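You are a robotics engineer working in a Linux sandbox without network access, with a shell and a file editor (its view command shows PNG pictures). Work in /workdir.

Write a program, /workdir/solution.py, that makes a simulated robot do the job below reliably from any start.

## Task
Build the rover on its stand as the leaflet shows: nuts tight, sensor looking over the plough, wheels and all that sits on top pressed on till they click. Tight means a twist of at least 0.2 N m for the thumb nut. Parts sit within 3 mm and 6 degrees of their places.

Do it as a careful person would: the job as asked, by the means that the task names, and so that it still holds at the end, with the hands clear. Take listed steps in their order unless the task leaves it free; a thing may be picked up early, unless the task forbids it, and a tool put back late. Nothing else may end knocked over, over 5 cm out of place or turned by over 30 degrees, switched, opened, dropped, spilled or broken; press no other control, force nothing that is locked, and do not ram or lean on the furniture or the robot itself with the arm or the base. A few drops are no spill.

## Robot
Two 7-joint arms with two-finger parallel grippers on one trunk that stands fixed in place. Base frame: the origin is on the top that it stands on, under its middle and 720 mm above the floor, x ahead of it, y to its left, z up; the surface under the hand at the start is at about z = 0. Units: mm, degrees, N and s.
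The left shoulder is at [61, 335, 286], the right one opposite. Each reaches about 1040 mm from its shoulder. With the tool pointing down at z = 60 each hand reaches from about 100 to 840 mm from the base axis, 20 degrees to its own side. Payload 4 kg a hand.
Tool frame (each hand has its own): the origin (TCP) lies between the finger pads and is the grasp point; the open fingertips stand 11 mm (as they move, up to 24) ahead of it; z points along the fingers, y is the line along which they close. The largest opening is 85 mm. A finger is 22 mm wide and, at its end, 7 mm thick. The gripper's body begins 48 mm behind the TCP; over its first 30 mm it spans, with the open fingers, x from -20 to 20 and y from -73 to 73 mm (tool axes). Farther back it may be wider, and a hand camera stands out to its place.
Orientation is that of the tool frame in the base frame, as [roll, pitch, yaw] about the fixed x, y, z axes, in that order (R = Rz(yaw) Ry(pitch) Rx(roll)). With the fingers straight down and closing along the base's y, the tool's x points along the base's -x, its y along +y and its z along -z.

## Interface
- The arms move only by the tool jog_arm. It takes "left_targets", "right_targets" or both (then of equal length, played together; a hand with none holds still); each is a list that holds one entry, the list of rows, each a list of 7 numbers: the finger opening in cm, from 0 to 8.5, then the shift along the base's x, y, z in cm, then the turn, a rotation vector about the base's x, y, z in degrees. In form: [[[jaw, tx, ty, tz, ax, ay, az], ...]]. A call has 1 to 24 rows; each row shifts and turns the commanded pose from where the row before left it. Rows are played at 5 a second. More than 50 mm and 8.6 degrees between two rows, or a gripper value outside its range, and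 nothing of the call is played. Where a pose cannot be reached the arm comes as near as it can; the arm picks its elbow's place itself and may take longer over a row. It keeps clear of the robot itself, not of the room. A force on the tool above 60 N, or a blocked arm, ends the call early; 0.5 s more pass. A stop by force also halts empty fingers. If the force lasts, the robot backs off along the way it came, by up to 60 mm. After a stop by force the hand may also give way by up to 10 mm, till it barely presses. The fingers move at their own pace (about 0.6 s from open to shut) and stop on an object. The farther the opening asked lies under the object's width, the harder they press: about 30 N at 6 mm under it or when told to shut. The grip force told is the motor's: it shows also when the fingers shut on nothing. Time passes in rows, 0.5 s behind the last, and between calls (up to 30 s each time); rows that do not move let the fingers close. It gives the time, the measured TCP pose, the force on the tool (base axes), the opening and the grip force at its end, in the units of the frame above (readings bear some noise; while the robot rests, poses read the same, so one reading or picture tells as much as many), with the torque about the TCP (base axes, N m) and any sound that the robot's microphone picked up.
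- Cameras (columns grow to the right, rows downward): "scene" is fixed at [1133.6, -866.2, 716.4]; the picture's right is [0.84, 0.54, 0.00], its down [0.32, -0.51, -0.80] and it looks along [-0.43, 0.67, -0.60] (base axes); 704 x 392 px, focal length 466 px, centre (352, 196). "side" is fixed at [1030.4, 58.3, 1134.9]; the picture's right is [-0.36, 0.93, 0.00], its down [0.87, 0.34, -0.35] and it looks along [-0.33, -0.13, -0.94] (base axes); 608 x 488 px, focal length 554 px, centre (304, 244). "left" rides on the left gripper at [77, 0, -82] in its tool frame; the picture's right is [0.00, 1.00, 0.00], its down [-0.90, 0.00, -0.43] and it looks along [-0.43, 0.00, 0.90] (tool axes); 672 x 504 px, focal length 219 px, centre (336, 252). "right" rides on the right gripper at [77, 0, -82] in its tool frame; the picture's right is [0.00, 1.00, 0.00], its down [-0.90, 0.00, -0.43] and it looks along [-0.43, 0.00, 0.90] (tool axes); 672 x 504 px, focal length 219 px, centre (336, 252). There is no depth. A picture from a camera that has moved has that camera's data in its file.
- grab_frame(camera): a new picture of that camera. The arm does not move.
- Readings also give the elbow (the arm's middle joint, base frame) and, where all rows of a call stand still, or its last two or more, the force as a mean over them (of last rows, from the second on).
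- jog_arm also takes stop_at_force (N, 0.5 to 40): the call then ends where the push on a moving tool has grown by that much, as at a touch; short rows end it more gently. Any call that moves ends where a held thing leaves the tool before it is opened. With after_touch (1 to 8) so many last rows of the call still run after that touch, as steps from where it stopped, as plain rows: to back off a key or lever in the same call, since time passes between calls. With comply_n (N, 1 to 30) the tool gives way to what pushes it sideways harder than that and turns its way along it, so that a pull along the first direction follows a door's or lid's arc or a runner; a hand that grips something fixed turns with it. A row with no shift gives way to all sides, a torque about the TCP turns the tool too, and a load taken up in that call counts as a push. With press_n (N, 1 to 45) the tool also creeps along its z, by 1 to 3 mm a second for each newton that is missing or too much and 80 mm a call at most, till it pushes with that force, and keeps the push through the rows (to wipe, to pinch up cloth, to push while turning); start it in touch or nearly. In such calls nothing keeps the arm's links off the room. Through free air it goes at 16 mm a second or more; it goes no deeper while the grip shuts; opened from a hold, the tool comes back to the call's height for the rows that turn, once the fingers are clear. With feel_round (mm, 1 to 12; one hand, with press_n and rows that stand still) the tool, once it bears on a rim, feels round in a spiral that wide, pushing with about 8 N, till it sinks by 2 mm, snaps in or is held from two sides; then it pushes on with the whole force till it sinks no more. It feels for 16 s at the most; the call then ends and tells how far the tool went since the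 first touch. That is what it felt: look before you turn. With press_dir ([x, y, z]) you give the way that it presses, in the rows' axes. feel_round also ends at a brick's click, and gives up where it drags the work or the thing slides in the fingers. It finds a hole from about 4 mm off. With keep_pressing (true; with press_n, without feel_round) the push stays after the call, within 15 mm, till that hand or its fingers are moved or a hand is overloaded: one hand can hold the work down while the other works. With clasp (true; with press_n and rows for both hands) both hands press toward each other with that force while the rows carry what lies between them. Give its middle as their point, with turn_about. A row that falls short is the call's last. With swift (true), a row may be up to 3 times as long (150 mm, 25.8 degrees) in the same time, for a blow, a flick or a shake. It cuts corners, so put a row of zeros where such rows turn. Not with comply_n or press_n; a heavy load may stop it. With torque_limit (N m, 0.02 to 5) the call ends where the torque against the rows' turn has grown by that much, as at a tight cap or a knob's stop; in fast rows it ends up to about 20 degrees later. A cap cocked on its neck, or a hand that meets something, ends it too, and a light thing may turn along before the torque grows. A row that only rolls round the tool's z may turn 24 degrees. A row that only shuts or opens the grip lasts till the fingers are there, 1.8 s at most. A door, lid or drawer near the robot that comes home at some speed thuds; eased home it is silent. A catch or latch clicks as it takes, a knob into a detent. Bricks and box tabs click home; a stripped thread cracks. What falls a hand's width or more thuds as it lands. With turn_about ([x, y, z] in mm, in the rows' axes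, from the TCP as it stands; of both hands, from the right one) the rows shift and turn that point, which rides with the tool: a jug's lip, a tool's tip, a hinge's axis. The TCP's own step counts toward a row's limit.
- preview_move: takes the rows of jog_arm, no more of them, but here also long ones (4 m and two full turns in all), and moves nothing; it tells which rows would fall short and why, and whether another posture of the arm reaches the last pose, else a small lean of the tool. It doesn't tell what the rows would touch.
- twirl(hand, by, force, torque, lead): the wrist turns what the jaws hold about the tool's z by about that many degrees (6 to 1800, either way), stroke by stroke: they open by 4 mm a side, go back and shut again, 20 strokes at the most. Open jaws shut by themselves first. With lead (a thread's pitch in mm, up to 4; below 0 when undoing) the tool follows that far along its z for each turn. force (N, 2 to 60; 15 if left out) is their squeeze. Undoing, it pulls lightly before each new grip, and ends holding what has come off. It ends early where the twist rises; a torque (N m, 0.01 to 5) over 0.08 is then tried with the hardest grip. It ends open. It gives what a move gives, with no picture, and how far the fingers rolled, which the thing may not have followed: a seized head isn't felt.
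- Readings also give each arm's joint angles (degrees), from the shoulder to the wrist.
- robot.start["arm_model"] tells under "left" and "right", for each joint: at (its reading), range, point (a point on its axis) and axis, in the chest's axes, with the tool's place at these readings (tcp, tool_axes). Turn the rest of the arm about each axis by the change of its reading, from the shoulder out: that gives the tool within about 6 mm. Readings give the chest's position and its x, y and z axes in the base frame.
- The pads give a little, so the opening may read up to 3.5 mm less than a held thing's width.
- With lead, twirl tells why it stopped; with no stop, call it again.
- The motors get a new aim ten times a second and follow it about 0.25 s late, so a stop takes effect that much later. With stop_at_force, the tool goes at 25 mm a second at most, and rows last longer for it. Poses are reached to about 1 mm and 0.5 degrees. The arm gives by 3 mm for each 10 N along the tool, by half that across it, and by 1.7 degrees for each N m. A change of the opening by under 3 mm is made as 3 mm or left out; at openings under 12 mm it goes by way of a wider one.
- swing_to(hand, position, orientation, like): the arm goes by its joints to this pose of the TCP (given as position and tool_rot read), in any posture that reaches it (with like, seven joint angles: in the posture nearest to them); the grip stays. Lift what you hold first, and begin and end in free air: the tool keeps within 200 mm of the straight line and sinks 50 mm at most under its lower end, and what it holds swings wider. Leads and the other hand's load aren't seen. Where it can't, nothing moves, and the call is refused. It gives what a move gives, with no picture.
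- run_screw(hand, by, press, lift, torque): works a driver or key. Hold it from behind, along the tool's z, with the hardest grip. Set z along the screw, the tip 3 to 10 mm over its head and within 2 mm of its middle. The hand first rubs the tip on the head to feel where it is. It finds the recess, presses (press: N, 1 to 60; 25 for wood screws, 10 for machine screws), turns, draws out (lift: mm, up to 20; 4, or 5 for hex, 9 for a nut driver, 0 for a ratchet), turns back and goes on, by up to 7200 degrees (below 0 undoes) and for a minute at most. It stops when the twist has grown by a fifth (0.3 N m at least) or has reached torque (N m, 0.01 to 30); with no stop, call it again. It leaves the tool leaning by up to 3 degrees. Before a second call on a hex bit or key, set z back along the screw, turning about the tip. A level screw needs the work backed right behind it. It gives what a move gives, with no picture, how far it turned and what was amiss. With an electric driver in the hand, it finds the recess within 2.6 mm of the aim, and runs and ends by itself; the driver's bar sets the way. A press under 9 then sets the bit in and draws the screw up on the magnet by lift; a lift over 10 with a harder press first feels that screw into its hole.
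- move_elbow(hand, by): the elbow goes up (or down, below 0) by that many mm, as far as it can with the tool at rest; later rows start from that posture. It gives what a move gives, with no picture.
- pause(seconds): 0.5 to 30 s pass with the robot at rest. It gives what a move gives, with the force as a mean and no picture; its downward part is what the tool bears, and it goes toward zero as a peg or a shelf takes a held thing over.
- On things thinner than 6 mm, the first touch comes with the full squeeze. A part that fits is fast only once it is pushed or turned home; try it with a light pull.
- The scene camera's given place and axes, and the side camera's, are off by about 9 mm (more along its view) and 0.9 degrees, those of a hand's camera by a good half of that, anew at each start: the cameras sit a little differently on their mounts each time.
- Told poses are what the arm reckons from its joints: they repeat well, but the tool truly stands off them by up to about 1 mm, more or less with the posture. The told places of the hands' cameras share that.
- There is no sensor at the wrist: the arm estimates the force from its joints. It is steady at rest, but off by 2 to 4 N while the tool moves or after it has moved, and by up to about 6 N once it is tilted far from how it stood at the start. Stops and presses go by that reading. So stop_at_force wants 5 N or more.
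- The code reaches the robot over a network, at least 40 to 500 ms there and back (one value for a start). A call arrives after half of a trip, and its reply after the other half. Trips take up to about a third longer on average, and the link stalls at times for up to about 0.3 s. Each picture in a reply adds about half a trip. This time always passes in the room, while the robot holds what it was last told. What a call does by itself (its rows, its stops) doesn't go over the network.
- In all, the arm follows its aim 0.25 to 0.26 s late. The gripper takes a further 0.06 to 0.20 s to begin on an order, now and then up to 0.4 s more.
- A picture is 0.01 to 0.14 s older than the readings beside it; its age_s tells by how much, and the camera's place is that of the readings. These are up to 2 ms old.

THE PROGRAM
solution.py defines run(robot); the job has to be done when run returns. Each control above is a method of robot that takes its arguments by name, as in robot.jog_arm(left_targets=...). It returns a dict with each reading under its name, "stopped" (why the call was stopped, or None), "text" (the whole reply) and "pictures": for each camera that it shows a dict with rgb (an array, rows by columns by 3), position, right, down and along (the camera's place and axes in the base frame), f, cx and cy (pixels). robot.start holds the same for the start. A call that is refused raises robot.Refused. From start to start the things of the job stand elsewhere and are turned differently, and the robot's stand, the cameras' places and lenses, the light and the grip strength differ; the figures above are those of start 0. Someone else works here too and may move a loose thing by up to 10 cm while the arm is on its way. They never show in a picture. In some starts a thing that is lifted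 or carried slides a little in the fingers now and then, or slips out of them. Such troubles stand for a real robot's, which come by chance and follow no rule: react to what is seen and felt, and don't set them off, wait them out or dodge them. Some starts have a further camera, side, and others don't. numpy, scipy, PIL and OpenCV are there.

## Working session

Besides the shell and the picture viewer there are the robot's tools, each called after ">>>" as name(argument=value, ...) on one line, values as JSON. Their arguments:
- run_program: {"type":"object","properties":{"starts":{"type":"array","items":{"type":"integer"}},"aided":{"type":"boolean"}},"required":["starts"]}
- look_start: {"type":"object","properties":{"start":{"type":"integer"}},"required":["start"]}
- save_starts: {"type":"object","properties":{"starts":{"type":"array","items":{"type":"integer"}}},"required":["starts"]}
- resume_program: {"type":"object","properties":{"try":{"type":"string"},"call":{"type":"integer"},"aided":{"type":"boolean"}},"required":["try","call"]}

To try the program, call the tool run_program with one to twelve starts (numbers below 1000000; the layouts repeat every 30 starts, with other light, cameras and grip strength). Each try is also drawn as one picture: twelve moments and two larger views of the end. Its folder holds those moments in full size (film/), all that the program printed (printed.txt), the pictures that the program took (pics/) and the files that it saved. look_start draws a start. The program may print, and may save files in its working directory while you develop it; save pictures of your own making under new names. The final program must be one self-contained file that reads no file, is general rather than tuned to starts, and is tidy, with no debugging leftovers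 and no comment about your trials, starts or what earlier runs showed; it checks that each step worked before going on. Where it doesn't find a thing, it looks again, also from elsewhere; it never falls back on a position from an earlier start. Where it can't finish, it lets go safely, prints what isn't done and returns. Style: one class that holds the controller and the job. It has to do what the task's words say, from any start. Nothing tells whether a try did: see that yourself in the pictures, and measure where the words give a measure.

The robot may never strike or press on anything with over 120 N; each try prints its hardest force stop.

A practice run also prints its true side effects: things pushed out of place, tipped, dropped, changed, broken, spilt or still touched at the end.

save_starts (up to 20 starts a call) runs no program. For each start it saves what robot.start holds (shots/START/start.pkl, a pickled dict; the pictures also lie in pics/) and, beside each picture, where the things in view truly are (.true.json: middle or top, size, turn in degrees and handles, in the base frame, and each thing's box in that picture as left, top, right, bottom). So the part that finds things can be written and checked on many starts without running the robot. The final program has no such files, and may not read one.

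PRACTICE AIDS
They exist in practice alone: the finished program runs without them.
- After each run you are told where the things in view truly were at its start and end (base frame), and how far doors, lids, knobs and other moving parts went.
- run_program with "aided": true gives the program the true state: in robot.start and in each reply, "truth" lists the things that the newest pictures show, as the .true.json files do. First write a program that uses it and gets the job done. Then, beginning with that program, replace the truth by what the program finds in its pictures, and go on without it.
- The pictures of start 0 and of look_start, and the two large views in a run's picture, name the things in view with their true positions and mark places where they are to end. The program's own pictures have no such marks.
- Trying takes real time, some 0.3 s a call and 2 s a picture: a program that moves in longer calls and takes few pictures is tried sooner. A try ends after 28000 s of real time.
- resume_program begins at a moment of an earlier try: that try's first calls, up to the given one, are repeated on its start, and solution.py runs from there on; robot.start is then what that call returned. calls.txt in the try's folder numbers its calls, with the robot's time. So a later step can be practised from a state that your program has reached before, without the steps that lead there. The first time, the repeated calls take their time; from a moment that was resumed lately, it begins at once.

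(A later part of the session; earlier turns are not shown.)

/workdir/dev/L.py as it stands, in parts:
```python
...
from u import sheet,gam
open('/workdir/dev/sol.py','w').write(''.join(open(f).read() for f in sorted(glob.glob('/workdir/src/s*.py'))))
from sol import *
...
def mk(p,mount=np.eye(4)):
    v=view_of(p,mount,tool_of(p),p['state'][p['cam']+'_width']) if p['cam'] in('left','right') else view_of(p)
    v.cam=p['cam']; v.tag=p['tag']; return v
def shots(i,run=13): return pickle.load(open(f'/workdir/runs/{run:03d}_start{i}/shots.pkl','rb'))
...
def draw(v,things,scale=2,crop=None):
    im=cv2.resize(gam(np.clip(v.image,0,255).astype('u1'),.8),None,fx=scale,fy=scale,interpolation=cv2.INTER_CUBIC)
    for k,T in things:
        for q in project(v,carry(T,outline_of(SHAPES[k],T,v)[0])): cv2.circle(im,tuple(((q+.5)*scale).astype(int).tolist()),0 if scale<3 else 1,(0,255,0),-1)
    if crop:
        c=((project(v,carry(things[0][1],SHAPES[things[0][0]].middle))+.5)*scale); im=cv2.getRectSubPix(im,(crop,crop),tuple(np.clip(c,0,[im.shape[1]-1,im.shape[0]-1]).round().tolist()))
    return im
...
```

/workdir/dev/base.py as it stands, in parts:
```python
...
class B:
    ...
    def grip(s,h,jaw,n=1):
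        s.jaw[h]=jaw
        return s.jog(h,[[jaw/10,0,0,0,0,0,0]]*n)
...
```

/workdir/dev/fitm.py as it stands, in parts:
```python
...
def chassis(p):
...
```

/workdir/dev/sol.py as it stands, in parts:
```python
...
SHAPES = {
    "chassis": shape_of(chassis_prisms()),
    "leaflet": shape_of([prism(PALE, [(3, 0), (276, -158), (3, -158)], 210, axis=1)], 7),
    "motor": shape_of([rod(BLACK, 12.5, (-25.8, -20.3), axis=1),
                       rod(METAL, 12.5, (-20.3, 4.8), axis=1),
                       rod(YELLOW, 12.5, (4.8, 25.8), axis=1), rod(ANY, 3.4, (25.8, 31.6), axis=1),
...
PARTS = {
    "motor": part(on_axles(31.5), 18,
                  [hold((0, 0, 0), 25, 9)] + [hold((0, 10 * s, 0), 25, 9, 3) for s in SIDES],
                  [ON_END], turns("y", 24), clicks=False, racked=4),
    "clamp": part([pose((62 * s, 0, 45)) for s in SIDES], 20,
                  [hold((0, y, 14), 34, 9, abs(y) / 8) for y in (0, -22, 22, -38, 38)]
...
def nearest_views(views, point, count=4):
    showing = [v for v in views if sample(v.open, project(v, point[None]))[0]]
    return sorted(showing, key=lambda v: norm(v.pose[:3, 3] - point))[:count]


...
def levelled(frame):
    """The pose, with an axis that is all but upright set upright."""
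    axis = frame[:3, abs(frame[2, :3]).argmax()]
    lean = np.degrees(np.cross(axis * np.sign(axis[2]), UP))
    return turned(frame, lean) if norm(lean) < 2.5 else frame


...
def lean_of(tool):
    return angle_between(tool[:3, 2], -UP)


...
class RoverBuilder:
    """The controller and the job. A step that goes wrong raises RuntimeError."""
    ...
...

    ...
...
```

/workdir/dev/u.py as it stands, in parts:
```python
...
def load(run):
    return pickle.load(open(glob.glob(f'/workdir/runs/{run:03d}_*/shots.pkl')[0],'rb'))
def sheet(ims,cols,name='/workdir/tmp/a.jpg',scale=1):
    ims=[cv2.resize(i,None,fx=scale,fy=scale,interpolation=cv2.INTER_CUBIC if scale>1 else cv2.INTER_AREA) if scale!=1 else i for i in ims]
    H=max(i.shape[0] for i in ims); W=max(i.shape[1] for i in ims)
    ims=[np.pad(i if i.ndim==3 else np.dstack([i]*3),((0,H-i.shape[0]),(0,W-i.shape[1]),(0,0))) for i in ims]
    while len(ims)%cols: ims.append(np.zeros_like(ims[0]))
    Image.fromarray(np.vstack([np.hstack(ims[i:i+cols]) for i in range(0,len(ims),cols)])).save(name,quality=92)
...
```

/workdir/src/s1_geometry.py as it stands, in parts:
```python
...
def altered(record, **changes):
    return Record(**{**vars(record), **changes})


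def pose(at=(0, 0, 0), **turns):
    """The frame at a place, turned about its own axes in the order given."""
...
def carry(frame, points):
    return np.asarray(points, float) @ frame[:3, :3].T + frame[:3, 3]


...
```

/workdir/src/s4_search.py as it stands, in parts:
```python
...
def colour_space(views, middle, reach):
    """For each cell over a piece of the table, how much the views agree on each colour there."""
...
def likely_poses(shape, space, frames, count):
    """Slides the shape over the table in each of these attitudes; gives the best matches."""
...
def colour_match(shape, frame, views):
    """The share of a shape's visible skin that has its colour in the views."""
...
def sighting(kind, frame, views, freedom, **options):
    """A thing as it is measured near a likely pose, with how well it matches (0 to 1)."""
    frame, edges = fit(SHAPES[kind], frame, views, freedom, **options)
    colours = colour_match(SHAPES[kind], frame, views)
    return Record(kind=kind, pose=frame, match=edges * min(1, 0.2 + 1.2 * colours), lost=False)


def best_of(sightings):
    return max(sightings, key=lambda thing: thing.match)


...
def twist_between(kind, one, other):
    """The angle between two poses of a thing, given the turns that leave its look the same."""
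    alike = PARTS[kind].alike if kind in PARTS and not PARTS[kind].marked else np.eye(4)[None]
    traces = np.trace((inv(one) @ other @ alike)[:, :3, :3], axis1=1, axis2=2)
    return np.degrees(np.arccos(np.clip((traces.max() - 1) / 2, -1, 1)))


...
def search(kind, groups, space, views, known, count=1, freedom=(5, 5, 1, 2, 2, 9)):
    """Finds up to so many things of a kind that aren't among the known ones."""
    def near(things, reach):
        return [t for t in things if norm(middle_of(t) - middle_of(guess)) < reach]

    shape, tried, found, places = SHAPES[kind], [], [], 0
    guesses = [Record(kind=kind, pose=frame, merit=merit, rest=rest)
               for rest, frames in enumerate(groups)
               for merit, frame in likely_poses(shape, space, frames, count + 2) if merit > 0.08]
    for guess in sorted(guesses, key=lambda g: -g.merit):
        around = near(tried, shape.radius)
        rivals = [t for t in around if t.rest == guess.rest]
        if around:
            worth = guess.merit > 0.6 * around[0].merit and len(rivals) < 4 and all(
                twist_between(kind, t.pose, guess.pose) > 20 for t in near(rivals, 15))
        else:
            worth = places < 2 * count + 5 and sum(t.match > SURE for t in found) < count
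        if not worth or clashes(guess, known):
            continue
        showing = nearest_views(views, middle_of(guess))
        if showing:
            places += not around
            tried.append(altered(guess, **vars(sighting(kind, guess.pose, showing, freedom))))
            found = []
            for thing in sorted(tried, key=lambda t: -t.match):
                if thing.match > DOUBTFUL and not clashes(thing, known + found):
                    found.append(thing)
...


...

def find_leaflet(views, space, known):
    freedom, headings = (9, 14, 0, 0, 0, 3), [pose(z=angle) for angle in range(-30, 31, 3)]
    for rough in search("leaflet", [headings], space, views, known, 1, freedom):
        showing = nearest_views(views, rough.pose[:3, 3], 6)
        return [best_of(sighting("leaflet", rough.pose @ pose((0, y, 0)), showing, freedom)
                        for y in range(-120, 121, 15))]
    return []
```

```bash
        self.mounts = mounts
        views = [altered(v, pose=v.told @ mounts[hand]) for hand in HANDS for v in seen[hand]]
        showing = nearest_views(views, rough[:3, 3], 10)
        self.chassis = best_of(sighting("chassis", rough @ turn, showing, (9, 9, 0, 0, 0, 4))
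                               for turn in turns("z", 2))
        views = [without(view, [self.chassis]) for view in views]
        middle = self.chassis.pose[:3, 3]
        self.fixtures = find_leaflet(views, colour_space(views, middle - [270, 0, 0], (250, 400)),
                                     [self.chassis])
        views = [without(view, self.fixtures) for view in views]
        space = colour_space(views, middle, (400, 680))
        self.bare = Record(low=space.low, cells=space.bare)
        for kind in EASIEST_FIRST:
            self.loose += search(kind, attitudes(kind), space, views, self.things(),
                                 len(PARTS[kind].seats))
        others = [t for t in self.things() if t.kind != "plough"]
        self.fixtures += search("plough rack", [turns("z", 48)], space, views, others, 1,
                                (5, 5, 0, 0, 0, 6))
        for thing in self.loose:
            lowest = carry(thing.pose, SHAPES[thing.kind].corners)[:, 2].min()
            if thing.kind in ("motor", "wheel", "mast") and lowest > 2:
                heading = np.degrees(np.arctan2(-thing.pose[0, 1], thing.pose[1, 1]))
                self.fixtures.append(altered(thing, kind=f"{thing.kind} rack",
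                                             pose=pose(thing.pose[:3, 3] * [1, 1, 0], z=heading)))

    def missing(self, kind):
        return len(PARTS[kind].seats) - sum(thing.kind == kind for thing in self.things())

    def review(self, views, middle, reach):
        """Checks the loose parts within reach of a point, and searches there for missing ones."""
        solid = [t for t in self.things(self.loose) if "rack" not in t.kind]
        views = [without(view, solid) for view in views]
        for thing in self.loose:
            showing = nearest_views(views, middle_of(thing))
            if showing and not thing.lost and all(abs(middle_of(thing) - middle)[:2] < reach):
                showing = [altered(view, screens=self.neighbours(thing)) for view in showing]
                seen = sighting(thing.kind, thing.pose, showing, (3, 3, 1, 2, 2, 4))
                thing.pose, thing.lost = seen.pose, seen.match < FAIR
        kinds = [kind for kind in EASIEST_FIRST if self.missing(kind)]
        space = kinds and colour_space(views, middle, np.add(reach, 80))
        for kind in kinds:
            known = [t for t in self.things() if "rack" not in t.kind]
            found = search(kind, attitudes(kind), space, views, known, self.missing(kind))
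            self.loose += [thing for thing in found if thing.match > FAIR]
        self.loose = [t for t in self.loose if not t.lost or self.missing(t.kind)]

    def neighbours(self, thing):
        return [t for t in self.things([thing]) if "rack" not in t.kind
                and norm(middle_of(t) - middle_of(thing)) < SHAPES[t.kind].radius + 90]

    def look_around(self, point, height):
        if norm((point - shoulder_of(self.hand))[:2]) > 720:
            self.use("left" if point[1] > 0 else "right")
        self.open_to(WIDE)
        side = HANDS[self.hand]
        return self.look_from([((max(point[0] + x, 420), point[1] + side * y, height), side * yaw)
                               for x, y, yaw in ((-70, -10, 90), (60, -10, 120), (0, 110, 150))])

    def recover_missing(self, kind):
        """Looks for missing parts where they were last, then all over the table."""
        for thing in [t for t in self.loose if t.lost and t.kind == kind]:
            point = middle_of(thing) * [1, 1, 0]
            self.review(self.look_around(point, 190), point, (150, 150))
        middle = self.chassis.pose[:3, 3]
        for rise in (0, 30):
            if self.missing(kind):
                seen = self.survey(middle[1], rise)
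                self.review(seen["left"] + seen["right"], middle, (330, 600))

    def measure_load(self, view):
        """Finds how the load sits in the fingers, also where it has slid."""
        load, tool = self.load, self.tool()
        kind, frame = load.thing.kind, tool @ load.frame
        seen = sighting(kind, frame, [view], (2, 1, 1, 0.7, 2, 0.7), axes=tool,
                        reaches=(4, 2.5, 2, 1.5))
        slid = sighting(kind, frame, [view], (9, 1, 9, 1, 14, 1), axes=tool,
                        reaches=(16, 6, 2.5, 2, 1.5))
        if slid.match > seen.match + 0.06:
            seen = slid
        load.frame, load.thing.pose = inv(tool) @ seen.pose, seen.pose

    def measure_seat(self, goal):
        """Where a pose on the chassis lies for this hand, by one picture of load and rover."""
        view = self.look()
        self.measure_load(altered(view, screens=[self.chassis] + self.built))
        frame, share = fit(self.rover, self.chassis.pose, [without(view, [self.load.thing], 2)],
                           (3, 3, 2, 0.5, 0.5, 1.2), (7, 2.5, 2, 1.5))
        return frame @ inv(self.chassis.pose) @ goal if share > DOUBTFUL else goal

    # ---- handling

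    def pick(self, plan):
        """Looks at a part from close by, grips it and lifts it."""
        thing, grip = plan.thing, plan.grip
        self.use(plan.hand)
        hover = thing.pose @ grip.frame @ pose(-HOVER * UP)
        self.travel(hover)
        self.opening = WIDE
        self.move(hover)
        view = altered(self.look(), screens=self.neighbours(thing))
        seen = sighting(thing.kind, thing.pose, [view], (4, 4, 0.3, 0.5, 0.5, 5))
        if seen.match < FAIR:
            thing.lost = True
            raise RuntimeError(f"the {thing.kind} isn't where it was")
        thing.pose = levelled(seen.pose)
        goal = thing.pose @ grip.frame @ pose((0, plan.take.shift, 0))
        self.opening = float(plan.take.opening)
        self.move(goal @ pose(-(HOVER - 10) * UP))
        thing.lost = True
        self.ease(goal)
        self.settle(goal)
        self.open_to(0, -plan.take.shift)
        self.play(np.zeros(6), 1)
        width = float(self.reading("width"))
        if abs(width - grip.width) > 3:
            self.open_to(max(width + 8, plan.take.opening))
            raise RuntimeError(f"the fingers missed the {thing.kind}")
        thing.lost = False
        self.load = Record(thing=thing, frame=inv(grip.frame), width=width)
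        self.move(shifted(self.tool(), 25 * UP), pace=8)
        self.move(shifted(self.tool(), (HOVER - 25) * UP))

    def tool_for(self, frame):
        """The tool pose that puts the load at a pose."""
        return frame @ inv(self.load.frame)

    def let_go(self, fingers):
        self.load = None
        self.open_to(fingers.opening, fingers.shift)
        self.move(self.tool() @ pose(-HOVER * UP), pace=15)

    def insert(self, plan):
        """Brings the load into its seat and presses it home."""
        traits = PARTS[plan.thing.kind]
        way = (self.chassis.pose @ plan.seat)[:3, :3] @ traits.way
        ahead = -(traits.entry + 5) * way
        self.travel(self.tool_for(shifted(plan.goal, ahead + 40 * UP)))
        for _ in range(4):
            goal = self.measure_seat(plan.goal)
            entry = self.tool_for(shifted(goal, ahead))
            self.move(shifted(entry, max(0, min(40, self.tool()[2, 3] - entry[2, 3])) * UP))
            self.ease(entry)
            goal = self.measure_seat(plan.goal)
            self.settle(self.tool_for(shifted(goal, ahead)))
            self.clicked = False
            self.jog(self.tool_for(shifted(goal, 2 * way)), pace=2, stop_at_force=6)
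            if traits.clicks or (goal - self.tool() @ self.load.frame)[:3, 3] @ way > 1.5 + traits.slack:
                self.press(way, 25 if traits.clicks else 10, feel_round=3)
            goal = self.measure_seat(plan.goal)
            if norm((goal - self.load.thing.pose)[:3, 3]) < 3 + traits.slack:
                if traits.clicks and not self.clicked:
                    self.press(way, 35)
                return goal
            self.move(shifted(self.tool(), ahead), pace=8)
        raise RuntimeError(f"the {plan.thing.kind} doesn't go into its seat")

    def tighten(self, stud):
        """Runs the nut down its stud till the twist shows that it is tight."""
        self.open_to(38)
        tool = self.tool()
        upright = turned(tool, np.degrees(np.cross(tool[:3, 2], -UP)))
        self.settle(shifted(upright, (stud - tool[:3, 3]) * [1, 1, 0]))
        for _ in range(6):
            stopped = self.call("twirl", hand=self.hand, by=720, force=20, torque=0.35, lead=1)
            if "torque asked" in str(stopped):
                return
        raise RuntimeError("the nut doesn't get tight")

    def mount(self, plan):
        thing = plan.thing
        self.pick(plan)
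        goal = self.insert(plan)
        self.load, thing.lost = None, True
        if thing.kind == "nut":
            self.tighten(goal[:3, 3])
        self.let_go(plan.put)
        self.open_to(WIDE)
        view = altered(self.look(), screens=[self.chassis] + self.built)
        seen = sighting(thing.kind, goal, [view], (2, 2, 2, 3, 3, 3), reaches=(4, 2.5, 2, 1.5))
        self.loose = [t for t in self.loose if t is not thing]
        self.built.append(altered(seen, pose=plan.goal, seat=plan.seat, clicked=self.clicked))
        self.rover = shape_of(self.rover.prisms + [
            altered(p, corners=carry(inv(self.chassis.pose) @ plan.goal, p.corners))
            for p in SHAPES[thing.kind].prisms], 8)

    def set_down(self, plan):
        """Puts the load down on the table."""
        thing = self.load.thing
        self.travel(self.tool_for(shifted(plan.goal, HOVER * UP)))
        self.measure_load(self.look())
        self.ease(self.tool_for(shifted(plan.goal, 10 * UP)))
        self.jog(self.tool_for(shifted(plan.goal, -2 * UP)), pace=2, stop_at_force=5)
        thing.pose = plan.goal
        self.let_go(plan.put)

    # ---- choosing

    def free_seats(self, kind):
        return [s for s in PARTS[kind].seats if all(t.seat is not s for t in self.built)]

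    def in_the_way(self, thing, seat):
        """The loose parts that lie where a part has to pass into its seat."""
        traits, goal = PARTS[thing.kind], self.chassis.pose @ seat
        frames = [shifted(goal @ pose(-traits.way * back), up * UP)
                  for back in (0, 10, traits.entry + 5) for up in (0, 20)]
        return [t for t in self.loose
                if t is not thing and not t.lost and crowds(t, thing.kind, frames, 4)]

    def plan_mount(self, thing, room, limit=60):
        best = None
        for seat in self.free_seats(thing.kind):
            if not any(t is other for t in self.in_the_way(thing, seat) for other in room.things):
                plan = plan_move(room, thing, self.chassis.pose @ seat,
                                 4 if thing.kind == "nut" else STEEPEST, limit)
                if plan:
                    best, limit = altered(plan, seat=seat), plan.cost
        return best

    def free_spots(self, thing):
        """Bare places on the table with room for a part, the handiest first."""
        cloud, spots = room_of(self.things([thing])).cloud[::3, :2], []
        rover = inv(self.chassis.pose)
        for x, y in product(range(420, 761, 20), range(-480, 481, 20)):
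            spot = np.array([x, y + self.chassis.pose[1, 3], 0])
            room = min(norm(cloud - spot[:2], axis=1).min(),
                       max(abs(carry(rover, spot)) - [130, 105, 0])) - SHAPES[thing.kind].radius
            far = max(norm((spot - shoulder_of(hand))[:2]) for hand in HANDS)
            if room > -0.4 * SHAPES[thing.kind].radius:
                spots.append((max(far, 660) + 5 * max(30 - room, 0), spot))
        chosen = []
        for _, spot in sorted(spots, key=lambda pair: pair[0]):
            if len(chosen) < 6 and all(norm(spot - other) > 90 for other in chosen):
                chosen.append(spot)
        return chosen

    def plan_relay(self, thing, onward):
        """A way to move a part to a free spot; if onward, to one from which it can be mounted."""
        shape, room, best = SHAPES[thing.kind], room_of(self.things([thing])), None
        for spot in self.free_spots(thing):
            for heading in turns("z", 8):
                goal = resting(shape, heading)
                goal = shifted(goal, (spot - carry(goal, shape.middle)) * [1, 1, 0])
                if any(crowds(other, thing.kind, [goal], 12) for other in room.things):
                    continue
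                limit = best.cost if best else 60
                plan = plan_move(room, thing, goal, limit=limit)
                if plan and onward:
                    then = self.plan_mount(altered(thing, pose=goal), room, limit - plan.cost)
                    plan = then and altered(plan, cost=plan.cost + then.cost)
                best = plan or best
            if best and best.cost < 20:
                break
        return best and altered(best, seat=None)

    def next_move(self, kind):
        """The move that mounts a part of this kind, or one that makes that possible."""
        parts = [t for t in self.loose if t.kind == kind and not t.lost]
        direct = cheapest(self.plan_mount(t, room_of(self.things([t]))) for t in parts)
        if direct:
            return direct
        for thing in parts:
            blocking = min((self.in_the_way(thing, s) for s in self.free_seats(kind)), key=len)
            plan = self.plan_relay(blocking[0] if blocking else thing, not blocking)
            if plan:
                return plan
        raise RuntimeError(f"no way was found to bring a {kind} to its seat")

    # ---- the steps

    def back_off(self):
        """After a mishap: puts down what the hand holds and lifts it clear."""
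        self.jog(self.raised(self.tool(), self.tool()[2, 3] + 50), pace=10)

    def build(self):
        self.take_stock()
        for kind in PARTS:
            for _ in range(len(PARTS[kind].seats) + 6):
                if not self.free_seats(kind):
                    break
                try:
                    if self.missing(kind):
                        self.recover_missing(kind)
                    plan = self.next_move(kind)
                    if plan.seat is None:
                        self.pick(plan)
                        self.set_down(plan)
                    else:
                        self.mount(plan)
                except RuntimeError as mishap:
                    print(f"{kind}: {mishap}")
                    if self.load:
                        return
                    self.back_off()


def run(robot):
    RoverBuilder(robot).build()
E
python - <<'E'
s=open('/workdir/src/s2_parts.py').read()
s=s.replace("marked=False):","marked=False, slack=0):").replace("racked=racked, marked=marked)","racked=racked, marked=marked,\n                  slack=slack)").replace('turns("z", 12), clicks=False)','turns("z", 12), clicks=False, slack=6)')
open('/workdir/src/s2_parts.py','w').write(s)
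s=open('/workdir/src/s4_search.py').read()
s=s.replace("match=edges * min(1, 0.2 + 1.2 * colours))","match=edges * min(1, 0.2 + 1.2 * colours), lost=False)").replace("DOUBTFUL, SURE = 0.25, 0.42","DOUBTFUL, FAIR, SURE = 0.25, 0.33, 0.42")
s=s.replace("    return found[:count]","    return [altered(thing, pose=levelled(thing.pose)) for thing in found[:count]]")
open('/workdir/src/s4_search.py','w').write(s)
E
cd dev; cat > t10.py <<'E'
# take_stock on the recorded surveys
from L import *
from multiprocessing import Pool
import resource
def one(i):
    S=shots(i); t0=time.time(); st=pickle.load(open(f'/workdir/shots/{i}/start.pkl','rb'))
    b=RoverBuilder(Record(start=st)); b.use=lambda h:None; mid=[]
    b.survey=lambda m,r:(mid.append(round(m)),{h:[mk(s) for s in S if s['cam']==h][1:] for h in HANDS})[1]
    b.take_stock(); TR=truth(S); C=b.chassis.pose
    o=f"{i} {mid} {desc(C)} "+' '.join(f"{f.kind} {desc(inv(C)@f.pose)} {f.match:.2f}" for f in b.fixtures[:2])+f' {len(b.fixtures)}\n   '
    for f in b.loose:
        d=min([norm(middle_of(f)-t['centre']) for t in TR if NAMES[t['name']]==f.kind],default=0)
        o+=f" {f.kind[:3]}{f.match:.2f}"+(f"!!{d:.0f}" if d>3.5 else '')+(f"T{angle_between(f.pose[:3,2],UP):.0f}" if f.pose[2,2]<.9999 else '')
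    print(o.replace('0.','.'),len(b.loose),f"{time.time()-t0:.0f}s",resource.getrusage(0).ru_maxrss//1000,flush=True)
    return {k:v for k,v in vars(b).items() if k in('mounts','chassis','fixtures','loose')}
if __name__=='__main__':
    I=[int(a) for a in sys.argv[1:]] or range(12); O=Pool(2).map(one,I,1); pickle.dump(dict(zip(I,O)),open('B13.pkl','wb'))
E
time python t10.py
```

```text
1 [-207] [ 591.2 -199.8    . ] [ .  -.  -.1] plough rack [-116.9  299.5   -. ] [-.  . -.] .57 wheel rack [-19.4 188.2  -. ] [-.   .   2.1] .59 10
    bat.57 dec.65 con.74 cla.59 cla.59 whe.59 whe.59 whe.57 whe.56 mas.70 sen.62 mot.60 mot.55 mot.55 mot.50 nut.67 nut.61 plo.65 18 26s 344
0 [-147] [ 641.9 -149.9   -. ] [-.  -.  -.1] leaflet [-204.1   29.7    . ] [ .   .  -1.6] .66 plough rack [-139.4  332.5    . ] [.  .  7.6] .48 9
    bat.51 dec.52 con.59 cla.55 cla.52 whe.56 whe.52 whe.52 whe.52 mas.67 sen.54 mot.48 mot.47 mot.39 mot.37 nut.67 nut.59 plo.35!!9T175 18 34s 360
2 [-150] [ 64.7 -149.4   -. ] [-.  -.   .2] leaflet [-218.     1.3    . ] [ .   .  -.4] .57 plough rack [-115.8  30.3    . ] [ .   .  -.5] .47 11
    bat.57 dec.65 con.59 cla.62 cla.58 whe.64 whe.59 whe.52 whe.49 mas.64 sen.53 mot.50 mot.48 mot.46 mot.39 nut.72 nut.59 plo.60 18 26s 354
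3 [-198] [ 591.3 -20.     . ] [ .  -.   .1] plough rack [-73.6 324.3  -. ] [-.   .   1.5] .41 wheel rack [  -5.1 -167.3    . ] [   .    -.  -175.5] .62 10
    bat.68 dec.65 con.48 cla.58 cla.57 whe.62 whe.59 whe.57 whe.56 mas.67 sen.54 mot.53 mot.48 mot.45 mot.44 nut.78 nut.67 plo.73 18 25s 401
4 [198] [589.8 20.1   . ] [-. -.  .] leaflet [-211.    12.4    . ] [ . -. -1.] .60 plough rack [-68.7 338.9   . ] [  .    .  -14.4] .47 11
    bat.62T3 dec.63 con.58 cla.58 cla.54 whe.56 whe.55 whe.55 whe.50 mas.62 sen.49 mot.43 mot.42 mot.41 mot.41 nut.65 nut.61 plo.61 18 28s 387
5 [-150] [ 64.4 -15.     . ] [-.   .  -.1] leaflet [-218.3   -.3   -. ] [ .  -.   .1] .49 plough rack [-103.3  302.    -. ] [ .  -.  -.1] .45 11
    bat.47 dec.65 con.68 cla.64 cla.58 whe.57 whe.54 whe.54 whe.47 mas.72 sen.49 mot.54 mot.52 mot.49 mot.48 nut.72 nut.58 plo.65T32 18 27s 401
6 [-255] [ 591.6 -25.4    . ] [ . -.  .] plough rack [-137.4  286.8   -. ] [-.   .  -7.5] .41 wheel rack [155.9 -99.6  -. ] [   .    -.  -179.8] .55 10
    bat.68 dec.61 con.59 cla.70 cla.48 whe.55 whe.54 whe.51 whe.51 mas.68 sen.52 mot.55 mot.54 mot.48 mot.47 nut.69 nut.68 plo.73 18 24s 394
7 [-150] [ 59.5 -15.    -. ] [-.  -.   .1] plough rack [-115.4  30.3    . ] [ .   .  -.2] .53 wheel rack [  64.4 -121.7    . ] [  -.    -.  -179.2] .63 10
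    bat.69 dec.70 con.69 cla.65 cla.47 whe.63 whe.59 whe.56 whe.56 mas.64 sen.40 mot.59 mot.54 mot.46 mot.45 nut.67 nut.65 plo.63 18 25s 401
8 [-150] [ 591.7 -15.7   -. ] [-. -.  .] plough rack [-115.8  30.6    . ] [ .   .  -.1] .56 wheel rack [ -18.6 -166.6    . ] [  -.    -.  -174.2] .67 10
    bat.62 dec.66 con.55 cla.66 cla.53 whe.67 whe.62 whe.60 whe.55 mas.71 sen.50 mot.50 mot.47 mot.46 mot.46 nut.77 nut.68 plo.67T6 18 30s 394
9 [-195] [ 592.5 -199.4   -. ] [ .  -.   .1] plough rack [-119.9  331.8    . ] [-.   .  -.7] .45 wheel rack [ 37.8 152.9   . ] [. . 6.] .64 10
    bat.47 dec.59 con.65 cla.57 cla.55 whe.64 whe.62 whe.52 whe.51 mas.73 sen.51 mot.52 mot.50 mot.45 mot.41 nut.70 nut.57 plo.71T35 18 26s 401
10 [-150] [ 64.7 -149.9    . ] [ . -.  .] leaflet [-219.    -.4    . ] [-.  -.   .2] .60 plough rack [-117.1  299.2   -. ] [-.   .   .1] .53 11
    bat.50T3 dec.65 con.66 cla.61 cla.53 whe.65 whe.62 whe.61 whe.61 mas.73 sen.58 mot.54 mot.50 mot.49 mot.49 nut.76 nut.68 plo.68 18 25s 394
11 [-147] [ 641.1 -149.4   -. ] [-. -.  .] leaflet [-206.6  -45.2    . ] [ .   .  -.1] .61 plough rack [-128.2  326.1    . ] [.  .  .8] .46 11
    bat.64 dec.54 con.67 cla.61 cla.54 whe.67 whe.66 whe.57 whe.56 mas.76 sen.61 mot.56 mot.52 mot.41 mot.38 nut.67 nut.64 plo.68T35 18 29s 401
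real	2m46.245s
user	5m20.874s
sys	0m1.061s
```

```bash
cd /workdir/dev; cat > t9.py <<'E'
from L import *
B=pickle.load(open('B13.pkl','rb'))
out=[]
for i in (0,11):
    b=B[i]; S=shots(i); V=[mk(s,b['mounts'].get(s['cam'])) for s in S]; print([v.cam[0]+v.tag for v in V])
    lf=b['fixtures'][0]
    for v in [V[0]]+nearest_views(V[4:],lf.pose[:3,3],5): out.append(draw(v,[('leaflet',lf.pose)],1))
sheet(out,4,scale=.7)
E
python t9.py
```

```text
['sstart', 'rstart', 'lstart', 'sstart', 'rsurvey', 'rsurvey', 'rsurvey', 'rsurvey', 'rsurvey', 'rsurvey', 'lsurvey', 'lsurvey', 'lsurvey', 'lsurvey', 'lsurvey', 'lsurvey']
['sstart', 'rstart', 'lstart', 'sstart', 'rsurvey', 'rsurvey', 'rsurvey', 'rsurvey', 'rsurvey', 'rsurvey', 'lsurvey', 'lsurvey', 'lsurvey', 'lsurvey', 'lsurvey', 'lsurvey']
```

View /workdir/tmp/a.jpg

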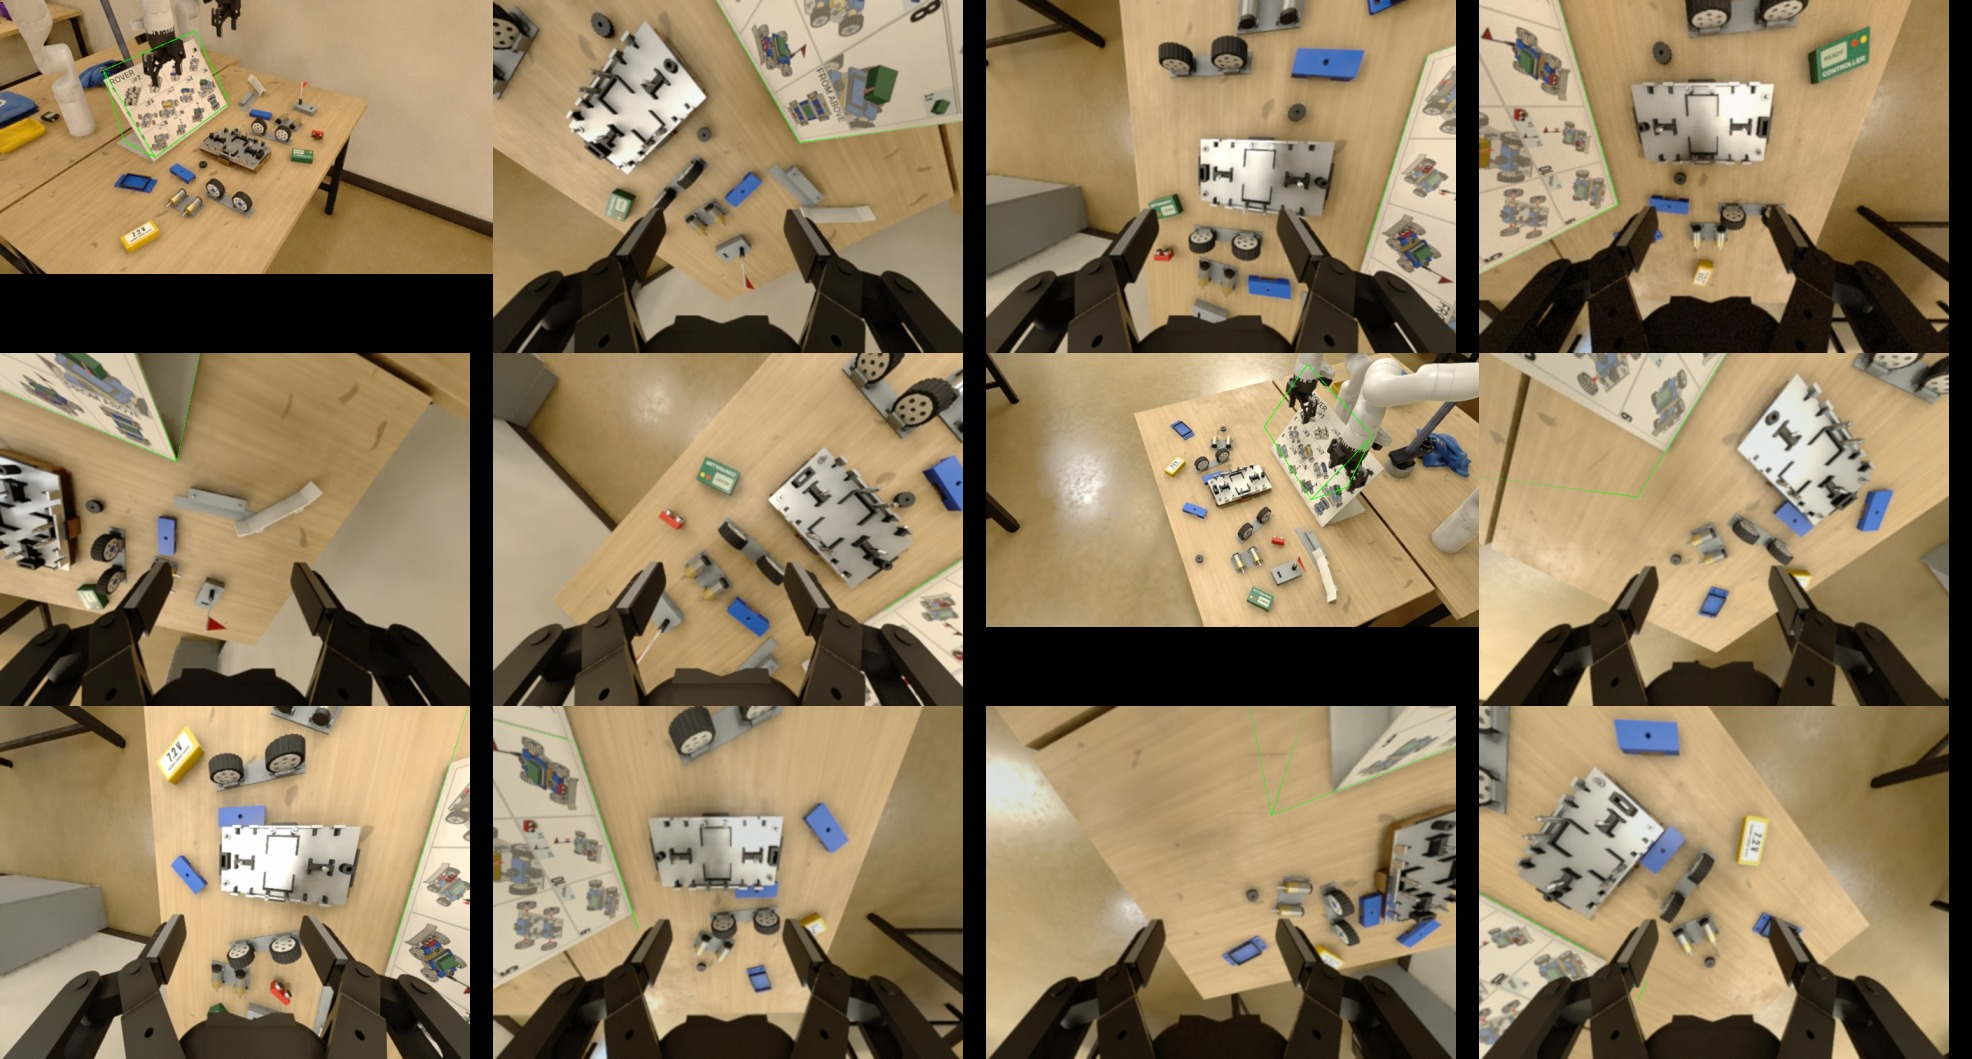

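```bash
cd /workdir; python - <<'E'
s=open('src/s4_search.py').read()
a=s.index('def find_leaflet')
s=s[:a]+'''def find_leaflet(views, chassis):
    """The leaflet's easel behind the chassis, in a list."""
    shape = SHAPES["leaflet"]
    space = altered(colour_space(views, chassis.pose[:3, 3] - [270, 0, 0], (250, 400)), table=1)
    guesses = likely_poses(shape, space, [pose(z=angle) for angle in range(-30, 31, 3)], 1)
    rough = [sighting("leaflet", frame, views, (12, 12, 0, 0, 0, 4))
             for _, frame in sorted(guesses, key=lambda guess: -guess[0])[:5]]
    slid = [sighting("leaflet", best_of(rough).pose @ pose((0, y, 0)), views, (6, 12, 0, 0, 0, 2))
            for y in range(-160, 161, 20) if rough]
    return sorted(slid, key=lambda t: -t.match * colour_match(shape, t.pose, views) ** 2)[:1]


'''
s=s.replace('''            worth = guess.merit > 0.6 * around[0].merit and len(rivals) < 4 and all(
                twist_between(kind, t.pose, guess.pose) > 20 for t in near(rivals, 15))
''','''            share, most = (0.6, 4) if best_of(around).match > SURE else (0.5, 9)
            worth = guess.merit > share * around[0].merit and len(rivals) < most and all(
                twist_between(kind, t.pose, guess.pose) > 600 / shape.radius
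                for t in near(rivals, 10))
''')
open('src/s4_search.py','w').write(s)
E
cd dev; sed -i "s/for f in b.fixtures\[:2\]/for f in b.fixtures[:1]/; s/o.replace('0.','.')/o.replace(' 0.',' .')/; s/{desc(C)} //; s/{f.match:.2f}\"+/{f.match*100:.0f}\"+/" t10.py; time python t10.py
```

```text
multiprocessing.pool.RemoteTraceback: 
"""
Traceback (most recent call last):
  File "/workdir/dev/t10.py", line 9, in one
    b.take_stock(); TR=truth(S); C=b.chassis.pose
    ~~~~~~~~~~~~^^
  File "/workdir/dev/sol.py", line 1134, in take_stock
    self.fixtures = find_leaflet(views, colour_space(views, middle - [270, 0, 0], (250, 400)),
                    ~~~~~~~~~~~~^^^^^^^^^^^^^^^^^^^^^^^^^^^^^^^^^^^^^^^^^^^^^^^^^^^^^^^^^^^^^^
TypeError: find_leaflet() takes 2 positional arguments but 3 were given
"""

The above exception was the direct cause of the following exception:

Traceback (most recent call last):
  File "/workdir/dev/t10.py", line 17, in <module>
    I=[int(a) for a in sys.argv[1:]] or range(12); O=Pool(2).map(one,I,1); pickle.dump(dict(zip(I,O)),open('B13.pkl','wb'))
                                                     ~~~~~~~~~~~^^^^^^^^^
TypeError: find_leaflet() takes 2 positional arguments but 3 were given

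real	0m38.553s
user	1m14.399s
sys	0m0.703s
```

```bash
cd /workdir; cat > dev/rep.py <<'E'
import glob
def rep(old,new,n=1):
    hits=[(f,open(f).read()) for f in sorted(glob.glob('/workdir/src/s*.py'))]
    c=sum(s.count(old) for f,s in hits)
    if c==0 or (n and c!=n): print('!!!! MATCHES',c,old[:90]); return
    for f,s in hits:
        if old in s: open(f,'w').write(s.replace(old,new))
def block(first,nxt,new):
    for f in sorted(glob.glob('/workdir/src/s*.py')):
        s=open(f).read()
        if first in s:
            a=s.index(first); b=s.index(nxt,a+1) if nxt else len(s); open(f,'w').write(s[:a]+new+s[b:]); return
    print('!!!! NO BLOCK',first)
E
cd dev; python - <<'E'
from rep import *
rep('''find_leaflet(views, colour_space(views, middle - [270, 0, 0], (250, 400)),
                                     [self.chassis])''','find_leaflet(views, self.chassis)')
E
time python t10.py
```

```text
1 [-207] leaflet [-218.1    .8    . ] [-0.  -0.   .5] .53 11
    bat57 dec65 con74 cla59 cla59 whe59 whe59 whe57 whe56 mas70 sen62 mot60 mot55 mot55 mot50 nut67 nut61 plo65 18 34s 365
0 [-147] leaflet [-204.1   29.8    . ] [ .   .  -1.5] .58 9
    bat51 dec52 con59 cla55 cla52 whe56 whe52 whe52 whe52 mas67 sen54 mot48 mot47 mot39 mot37 nut67 nut59 plo64T32 18 37s 357
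3 [-198] leaflet [-207.     5.4    . ] [ .  -0.   .5] .47 11
    bat68 dec65 con48 cla58 cla57 whe62 whe59 whe57 whe56 mas67 sen54 mot53 mot48 mot45 mot44 nut78 nut67 plo73 18 29s 399
2 [-150] leaflet [-218.2   -0.6    . ] [ .  -0.  -0.3] .51 11
    bat57 dec65 con59 cla62 cla58 whe64 whe59 whe52 whe49 mas65 sen53 mot50 mot48 mot46 mot39 nut72 nut59 plo60 18 33s 392
4 [198] leaflet [-211.1   12.     . ] [ .  -0.  -0.9] .55 11
    bat62T3 dec63 con58 cla58 cla54 whe56 whe55 whe55 whe50 mas62 sen49 mot43 mot42 mot41 mot41 nut65 nut61 plo61 18 33s 399
5 [-150] leaflet [-218.    .    .] [ .  -0.  -0.1] .45 11
    bat47 dec65 con68 cla64 cla58 whe57 whe54 whe54 whe47 mas72 sen49 mot54 mot52 mot49 mot48 nut72 nut58 plo65T32 18 34s 392
6 [-255] leaflet [-218.8   -1.2    . ] [-0.  -0.  -0.2] .49 11
    bat68 dec61 con59 cla70 cla49 whe57 whe55 whe54 whe51 mas68 sen52 mot59 mot54 mot48 mot47 nut69 nut68 plo73 18 27s 399
7 [-150] leaflet [-220.1   -6.3    . ] [-0.  -0.   .4] .45 11
    bat69 dec70 con69 cla65 cla47 whe63 whe59 whe56 whe56 mas64 sen40 mot59 mot54 mot46 mot45 nut67 nut65 plo63 18 32s 392
8 [-150] leaflet [-218.7   -0.2    . ] [ .  -0.  -0.2] .50 11
    bat62 dec66 con55 cla66 cla53 whe67 whe62 whe60 whe55 mas71 sen50 mot50 mot47 mot46 mot46 nut77 nut68 plo67T6 18 36s 399
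9 [-195] leaflet [-219.    -0.2    . ] [-0.  -0.  -0.1] .63 11
    bat47 dec59 con65 cla57 cla55 whe64 whe62 whe52 whe51 mas74 sen51 mot52 mot50 mot45 mot41 nut70 nut57 plo71T35 18 39s 392
10 [-150] leaflet [-218.9    .1    . ] [ .  -0.  -0.1] .52 11
    bat50T3 dec65 con66 cla61 cla53 whe65 whe62 whe61 whe61 mas73 sen58 mot54 mot50 mot49 mot49 nut76 nut68 plo68 18 30s 399
11 [-147] leaflet [-206.    63.4    . ] [ .  -0.  -0.2] .58 11
    bat64 dec54 con68 cla61 cla54 whe67 whe66 whe57 whe56 mas76 sen61 mot56 mot52 mot41 mot38 nut67 nut64 plo68T35 18 39s 398
real	3m33.097s
user	6m40.736s
sys	0m1.075s
```

```bash
cd /workdir/dev; python - <<'E'
from rep import *
rep('''            lowest = carry(thing.pose, SHAPES[thing.kind].corners)[:, 2].min()
            if thing.kind in ("motor", "wheel", "mast") and lowest > 2:''','''            if thing.kind in ("motor", "wheel", "mast") and thing.pose[2, 2] > 0.95:''')
rep("if norm(lean) < 2.5","if norm(lean) < 4")
E
cat > t11.py <<'E'
from L import *
from multiprocessing import Pool
B=pickle.load(open('B13.pkl','rb'))
def one(i):
    b=RoverBuilder(Record(start=None)); vars(b).update(B[i]); o=f'{i}:'; t0=time.time()
    for t in b.loose: t.pose=levelled(t.pose)
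    for kind in PARTS:
        o+=' | '+kind[:3]
        for n in range(8):
            if not b.free_seats(kind): break
            try: p=b.next_move(kind)
            except RuntimeError as e:
                t=[t for t in b.loose if t.kind==kind][0]; o+=f' NONE{t.pose[:2,3].round()}'; s=b.free_seats(kind)[0]; p=Record(thing=t,seat=s,goal=b.chassis.pose@s)
            else: o+=f" {'' if p.seat is not None else 'RELAY-'+p.thing.kind+str(p.goal[:2,3].round())}{p.hand[0]}{p.cost:.0f}"+(f"/{lean_of(p.goal@p.grip.frame):.0f}" if p.grip and lean_of(p.goal@p.grip.frame)>2 else '')+('PUSH' if not p.grip else '')
            if p.seat is None: p.thing.pose=p.goal
            else: b.loose=[t for t in b.loose if t is not p.thing]; b.built.append(altered(p.thing,pose=p.goal,seat=p.seat))
    print(o,f'{time.time()-t0:.0f}s',flush=True)
if __name__=='__main__':
    Pool(2).map(one,[int(a) for a in sys.argv[1:]] or list(B),1)
E
time python t11.py
```

```text
0: | mot l5/12 l21/24 RELAY-motor[510.  30.]r36/24 l22/28 NONE[ 616. -415.] | cla l7/12 NONE[ 558. -326.] | nut NONE[581. -45.] NONE[ 588. -258.] | whe l8 l26/45 NONE[ 701. -343.] NONE[ 796. -346.] | bat NONE[ 625. -567.] | dec RELAY-deck[540.  30.]r21/24 l8/24 | con NONE[848. -53.] | plo NONE[461. 288.] | mas l4/12 | sen NONE[851.  71.] 84s
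1: | mot l3 l12/12 NONE[ 755. -437.] NONE[ 814. -432.] | cla l5/12 NONE[ 509. -333.] | nut NONE[ 427. -395.] NONE[ 438. -196.] | whe l6 l23/38 NONE[ 757. -353.] NONE[ 665. -338.] | bat NONE[ 762. -615.] | dec NONE[ 534. -595.] | con l27/45 | plo l41/45 | mas l2/12 | sen l41/45 91s
2: | mot l3 l12/12 RELAY-motor[430. 191.]r49/45 l21/28 NONE[ 687. -424.] | cla l5/12 RELAY-clamp[420. 131.]r29/12 l20/35 | nut NONE[ 520. -315.] NONE[767. -35.] | whe l6 l14/19 NONE[ 616. -297.] RELAY-sensor[424. 171.]l6/12 NONE[ 706. -322.] | bat NONE[ 826. -146.] | dec RELAY-deck[ 500. -389.]r32 l22/35 | con l8/24 | plo NONE[480.  54.] | mas l2/12 | sen RELAY-sensor[423. 233.]l20 l19/35 79s
3: | mot l3 l12/12 NONE[ 817. -430.] NONE[ 759. -415.] | cla l10/24 NONE[ 619. -507.] | nut NONE[ 500. -498.] NONE[ 442. -161.] | whe l6 l23/38 NONE[ 586. -367.] NONE[ 680. -360.] | bat NONE[ 481. -334.] | dec NONE[ 368. -518.] | con l30/45 | plo l41/45 | mas l3/12 | sen l18/35 92s
5: | mot l3 l11/12 RELAY-motor[430. 130.]r54/45 l21/28 NONE[ 690. -404.] | cla l5/12 RELAY-clamp[ 460. -230.]r38/24 l20/35 | nut NONE[ 618. -486.] NONE[ 654. -288.] | whe l6 l14/19 NONE[ 773. -280.] NONE[ 867. -271.] | bat NONE[ 762. -552.] | dec RELAY-deck[420. 230.]r20/24 l8/24 | con l8/24 | plo NONE[531.  80.] | mas l2/12 | sen l18/35 68s
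4: | mot r8 r15/12 NONE[672. 472.] NONE[613. 463.] | cla r5/12 r13/24 | nut NONE[642. -82.] NONE[484. 125.] | whe r5 r25/38 NONE[584. 335.] NONE[678. 336.] | bat NONE[ 552. -236.] | dec r7/24 | con NONE[801. 454.] | plo NONE[565. 633.] | mas NONE[692. 592.] | sen RELAY-sensor[420. -16.]r44/45 r16/35 93s
6: | mot l9/12 l34/35 NONE[ 746. -555.] NONE[ 689. -534.] | cla l6/12 NONE[ 473. -417.] | nut NONE[623. 204.] NONE[ 382. -514.] | whe l29/45 NONE[ 599. -109.] RELAY-controller[420. 190.]l1 NONE[ 748. -350.] NONE[ 654. -351.] | bat NONE[ 448. -681.] | dec NONE[ 511. -553.] | con l12/24 | plo NONE[453.  37.] | mas l3/12 | sen NONE[542. 171.] 89s
7: | mot l1 l5 NONE[ 718. -447.] NONE[ 658. -445.] | cla l4 NONE[ 807. -425.] | nut RELAY-nut[420.  10.]l3/12 l1 NONE[ 799. -103.] | whe l8/19 l20/38 NONE[ 655. -271.] NONE[ 561. -272.] | bat NONE[ 555. -536.] | dec NONE[ 414. -437.] | con l4/12 | plo RELAY-plough[525. 325.]l41 l30/35 | mas l1 | sen l9/24 94s
8: | mot l2 l6 NONE[ 678. -443.] NONE[ 619. -451.] | cla l4 NONE[ 508. -495.] | nut RELAY-nut[500.   9.]l5/12 l1 NONE[ 765. -554.] | whe l6 l21/38 RELAY-wheel[ 420. -110.]l20/24 l7/19 NONE[ 480. -328.] | bat NONE[ 327. -481.] | dec NONE[ 758. -302.] | con l5/12 | plo l34/35 | mas l1 | sen l36/35 77s
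9: | mot l3 l13/12 NONE[ 760. -358.] NONE[ 820. -370.] | cla l9/12 NONE[795. 176.] | nut NONE[459. -95.] NONE[ 328. -524.] | whe l6 NONE[724. -37.] NONE[ 588. -391.] RELAY-sensor[583.  38.]l20/24 NONE[ 676. -425.] | bat NONE[ 609. -611.] | dec NONE[ 459. -394.] | con NONE[816.  52.] | plo RELAY-plough[415. 286.]l51/12 l42/45 | mas l2/12 | sen l40/45 100s
10: | mot l3 l12/12 NONE[ 727. -431.] NONE[ 668. -439.] | cla RELAY-clamp[ 460. -110.]r23/24 l5/12 NONE[ 895. -142.] | nut NONE[ 485. -378.] NONE[ 463. -219.] | whe l6 l12/19 l26/45 NONE[ 657. -280.] | bat NONE[ 815. -271.] | dec RELAY-deck[ 520. -370.]r49/45 l19/35 | con NONE[814. 163.] | plo NONE[460.  98.] | mas l2/12 | sen RELAY-sensor[423. 233.]l20 l19/35 70s
11: | mot l7/12 l26/24 RELAY-motor[510.  31.]r37/24 l24/28 NONE[ 650. -410.] | cla l19/35 NONE[ 719. -230.] | nut NONE[882.  79.] NONE[ 582. -482.] | whe l14/28 l26/45 r27/47 NONE[ 743. -301.] | bat NONE[ 846. -338.] | dec NONE[ 755. -550.] | con l11/24 | plo NONE[532. 283.] | mas l9/24 | sen NONE[614. 125.] 79s
real	8m49.713s
user	16m45.493s
sys	0m0.354s
```

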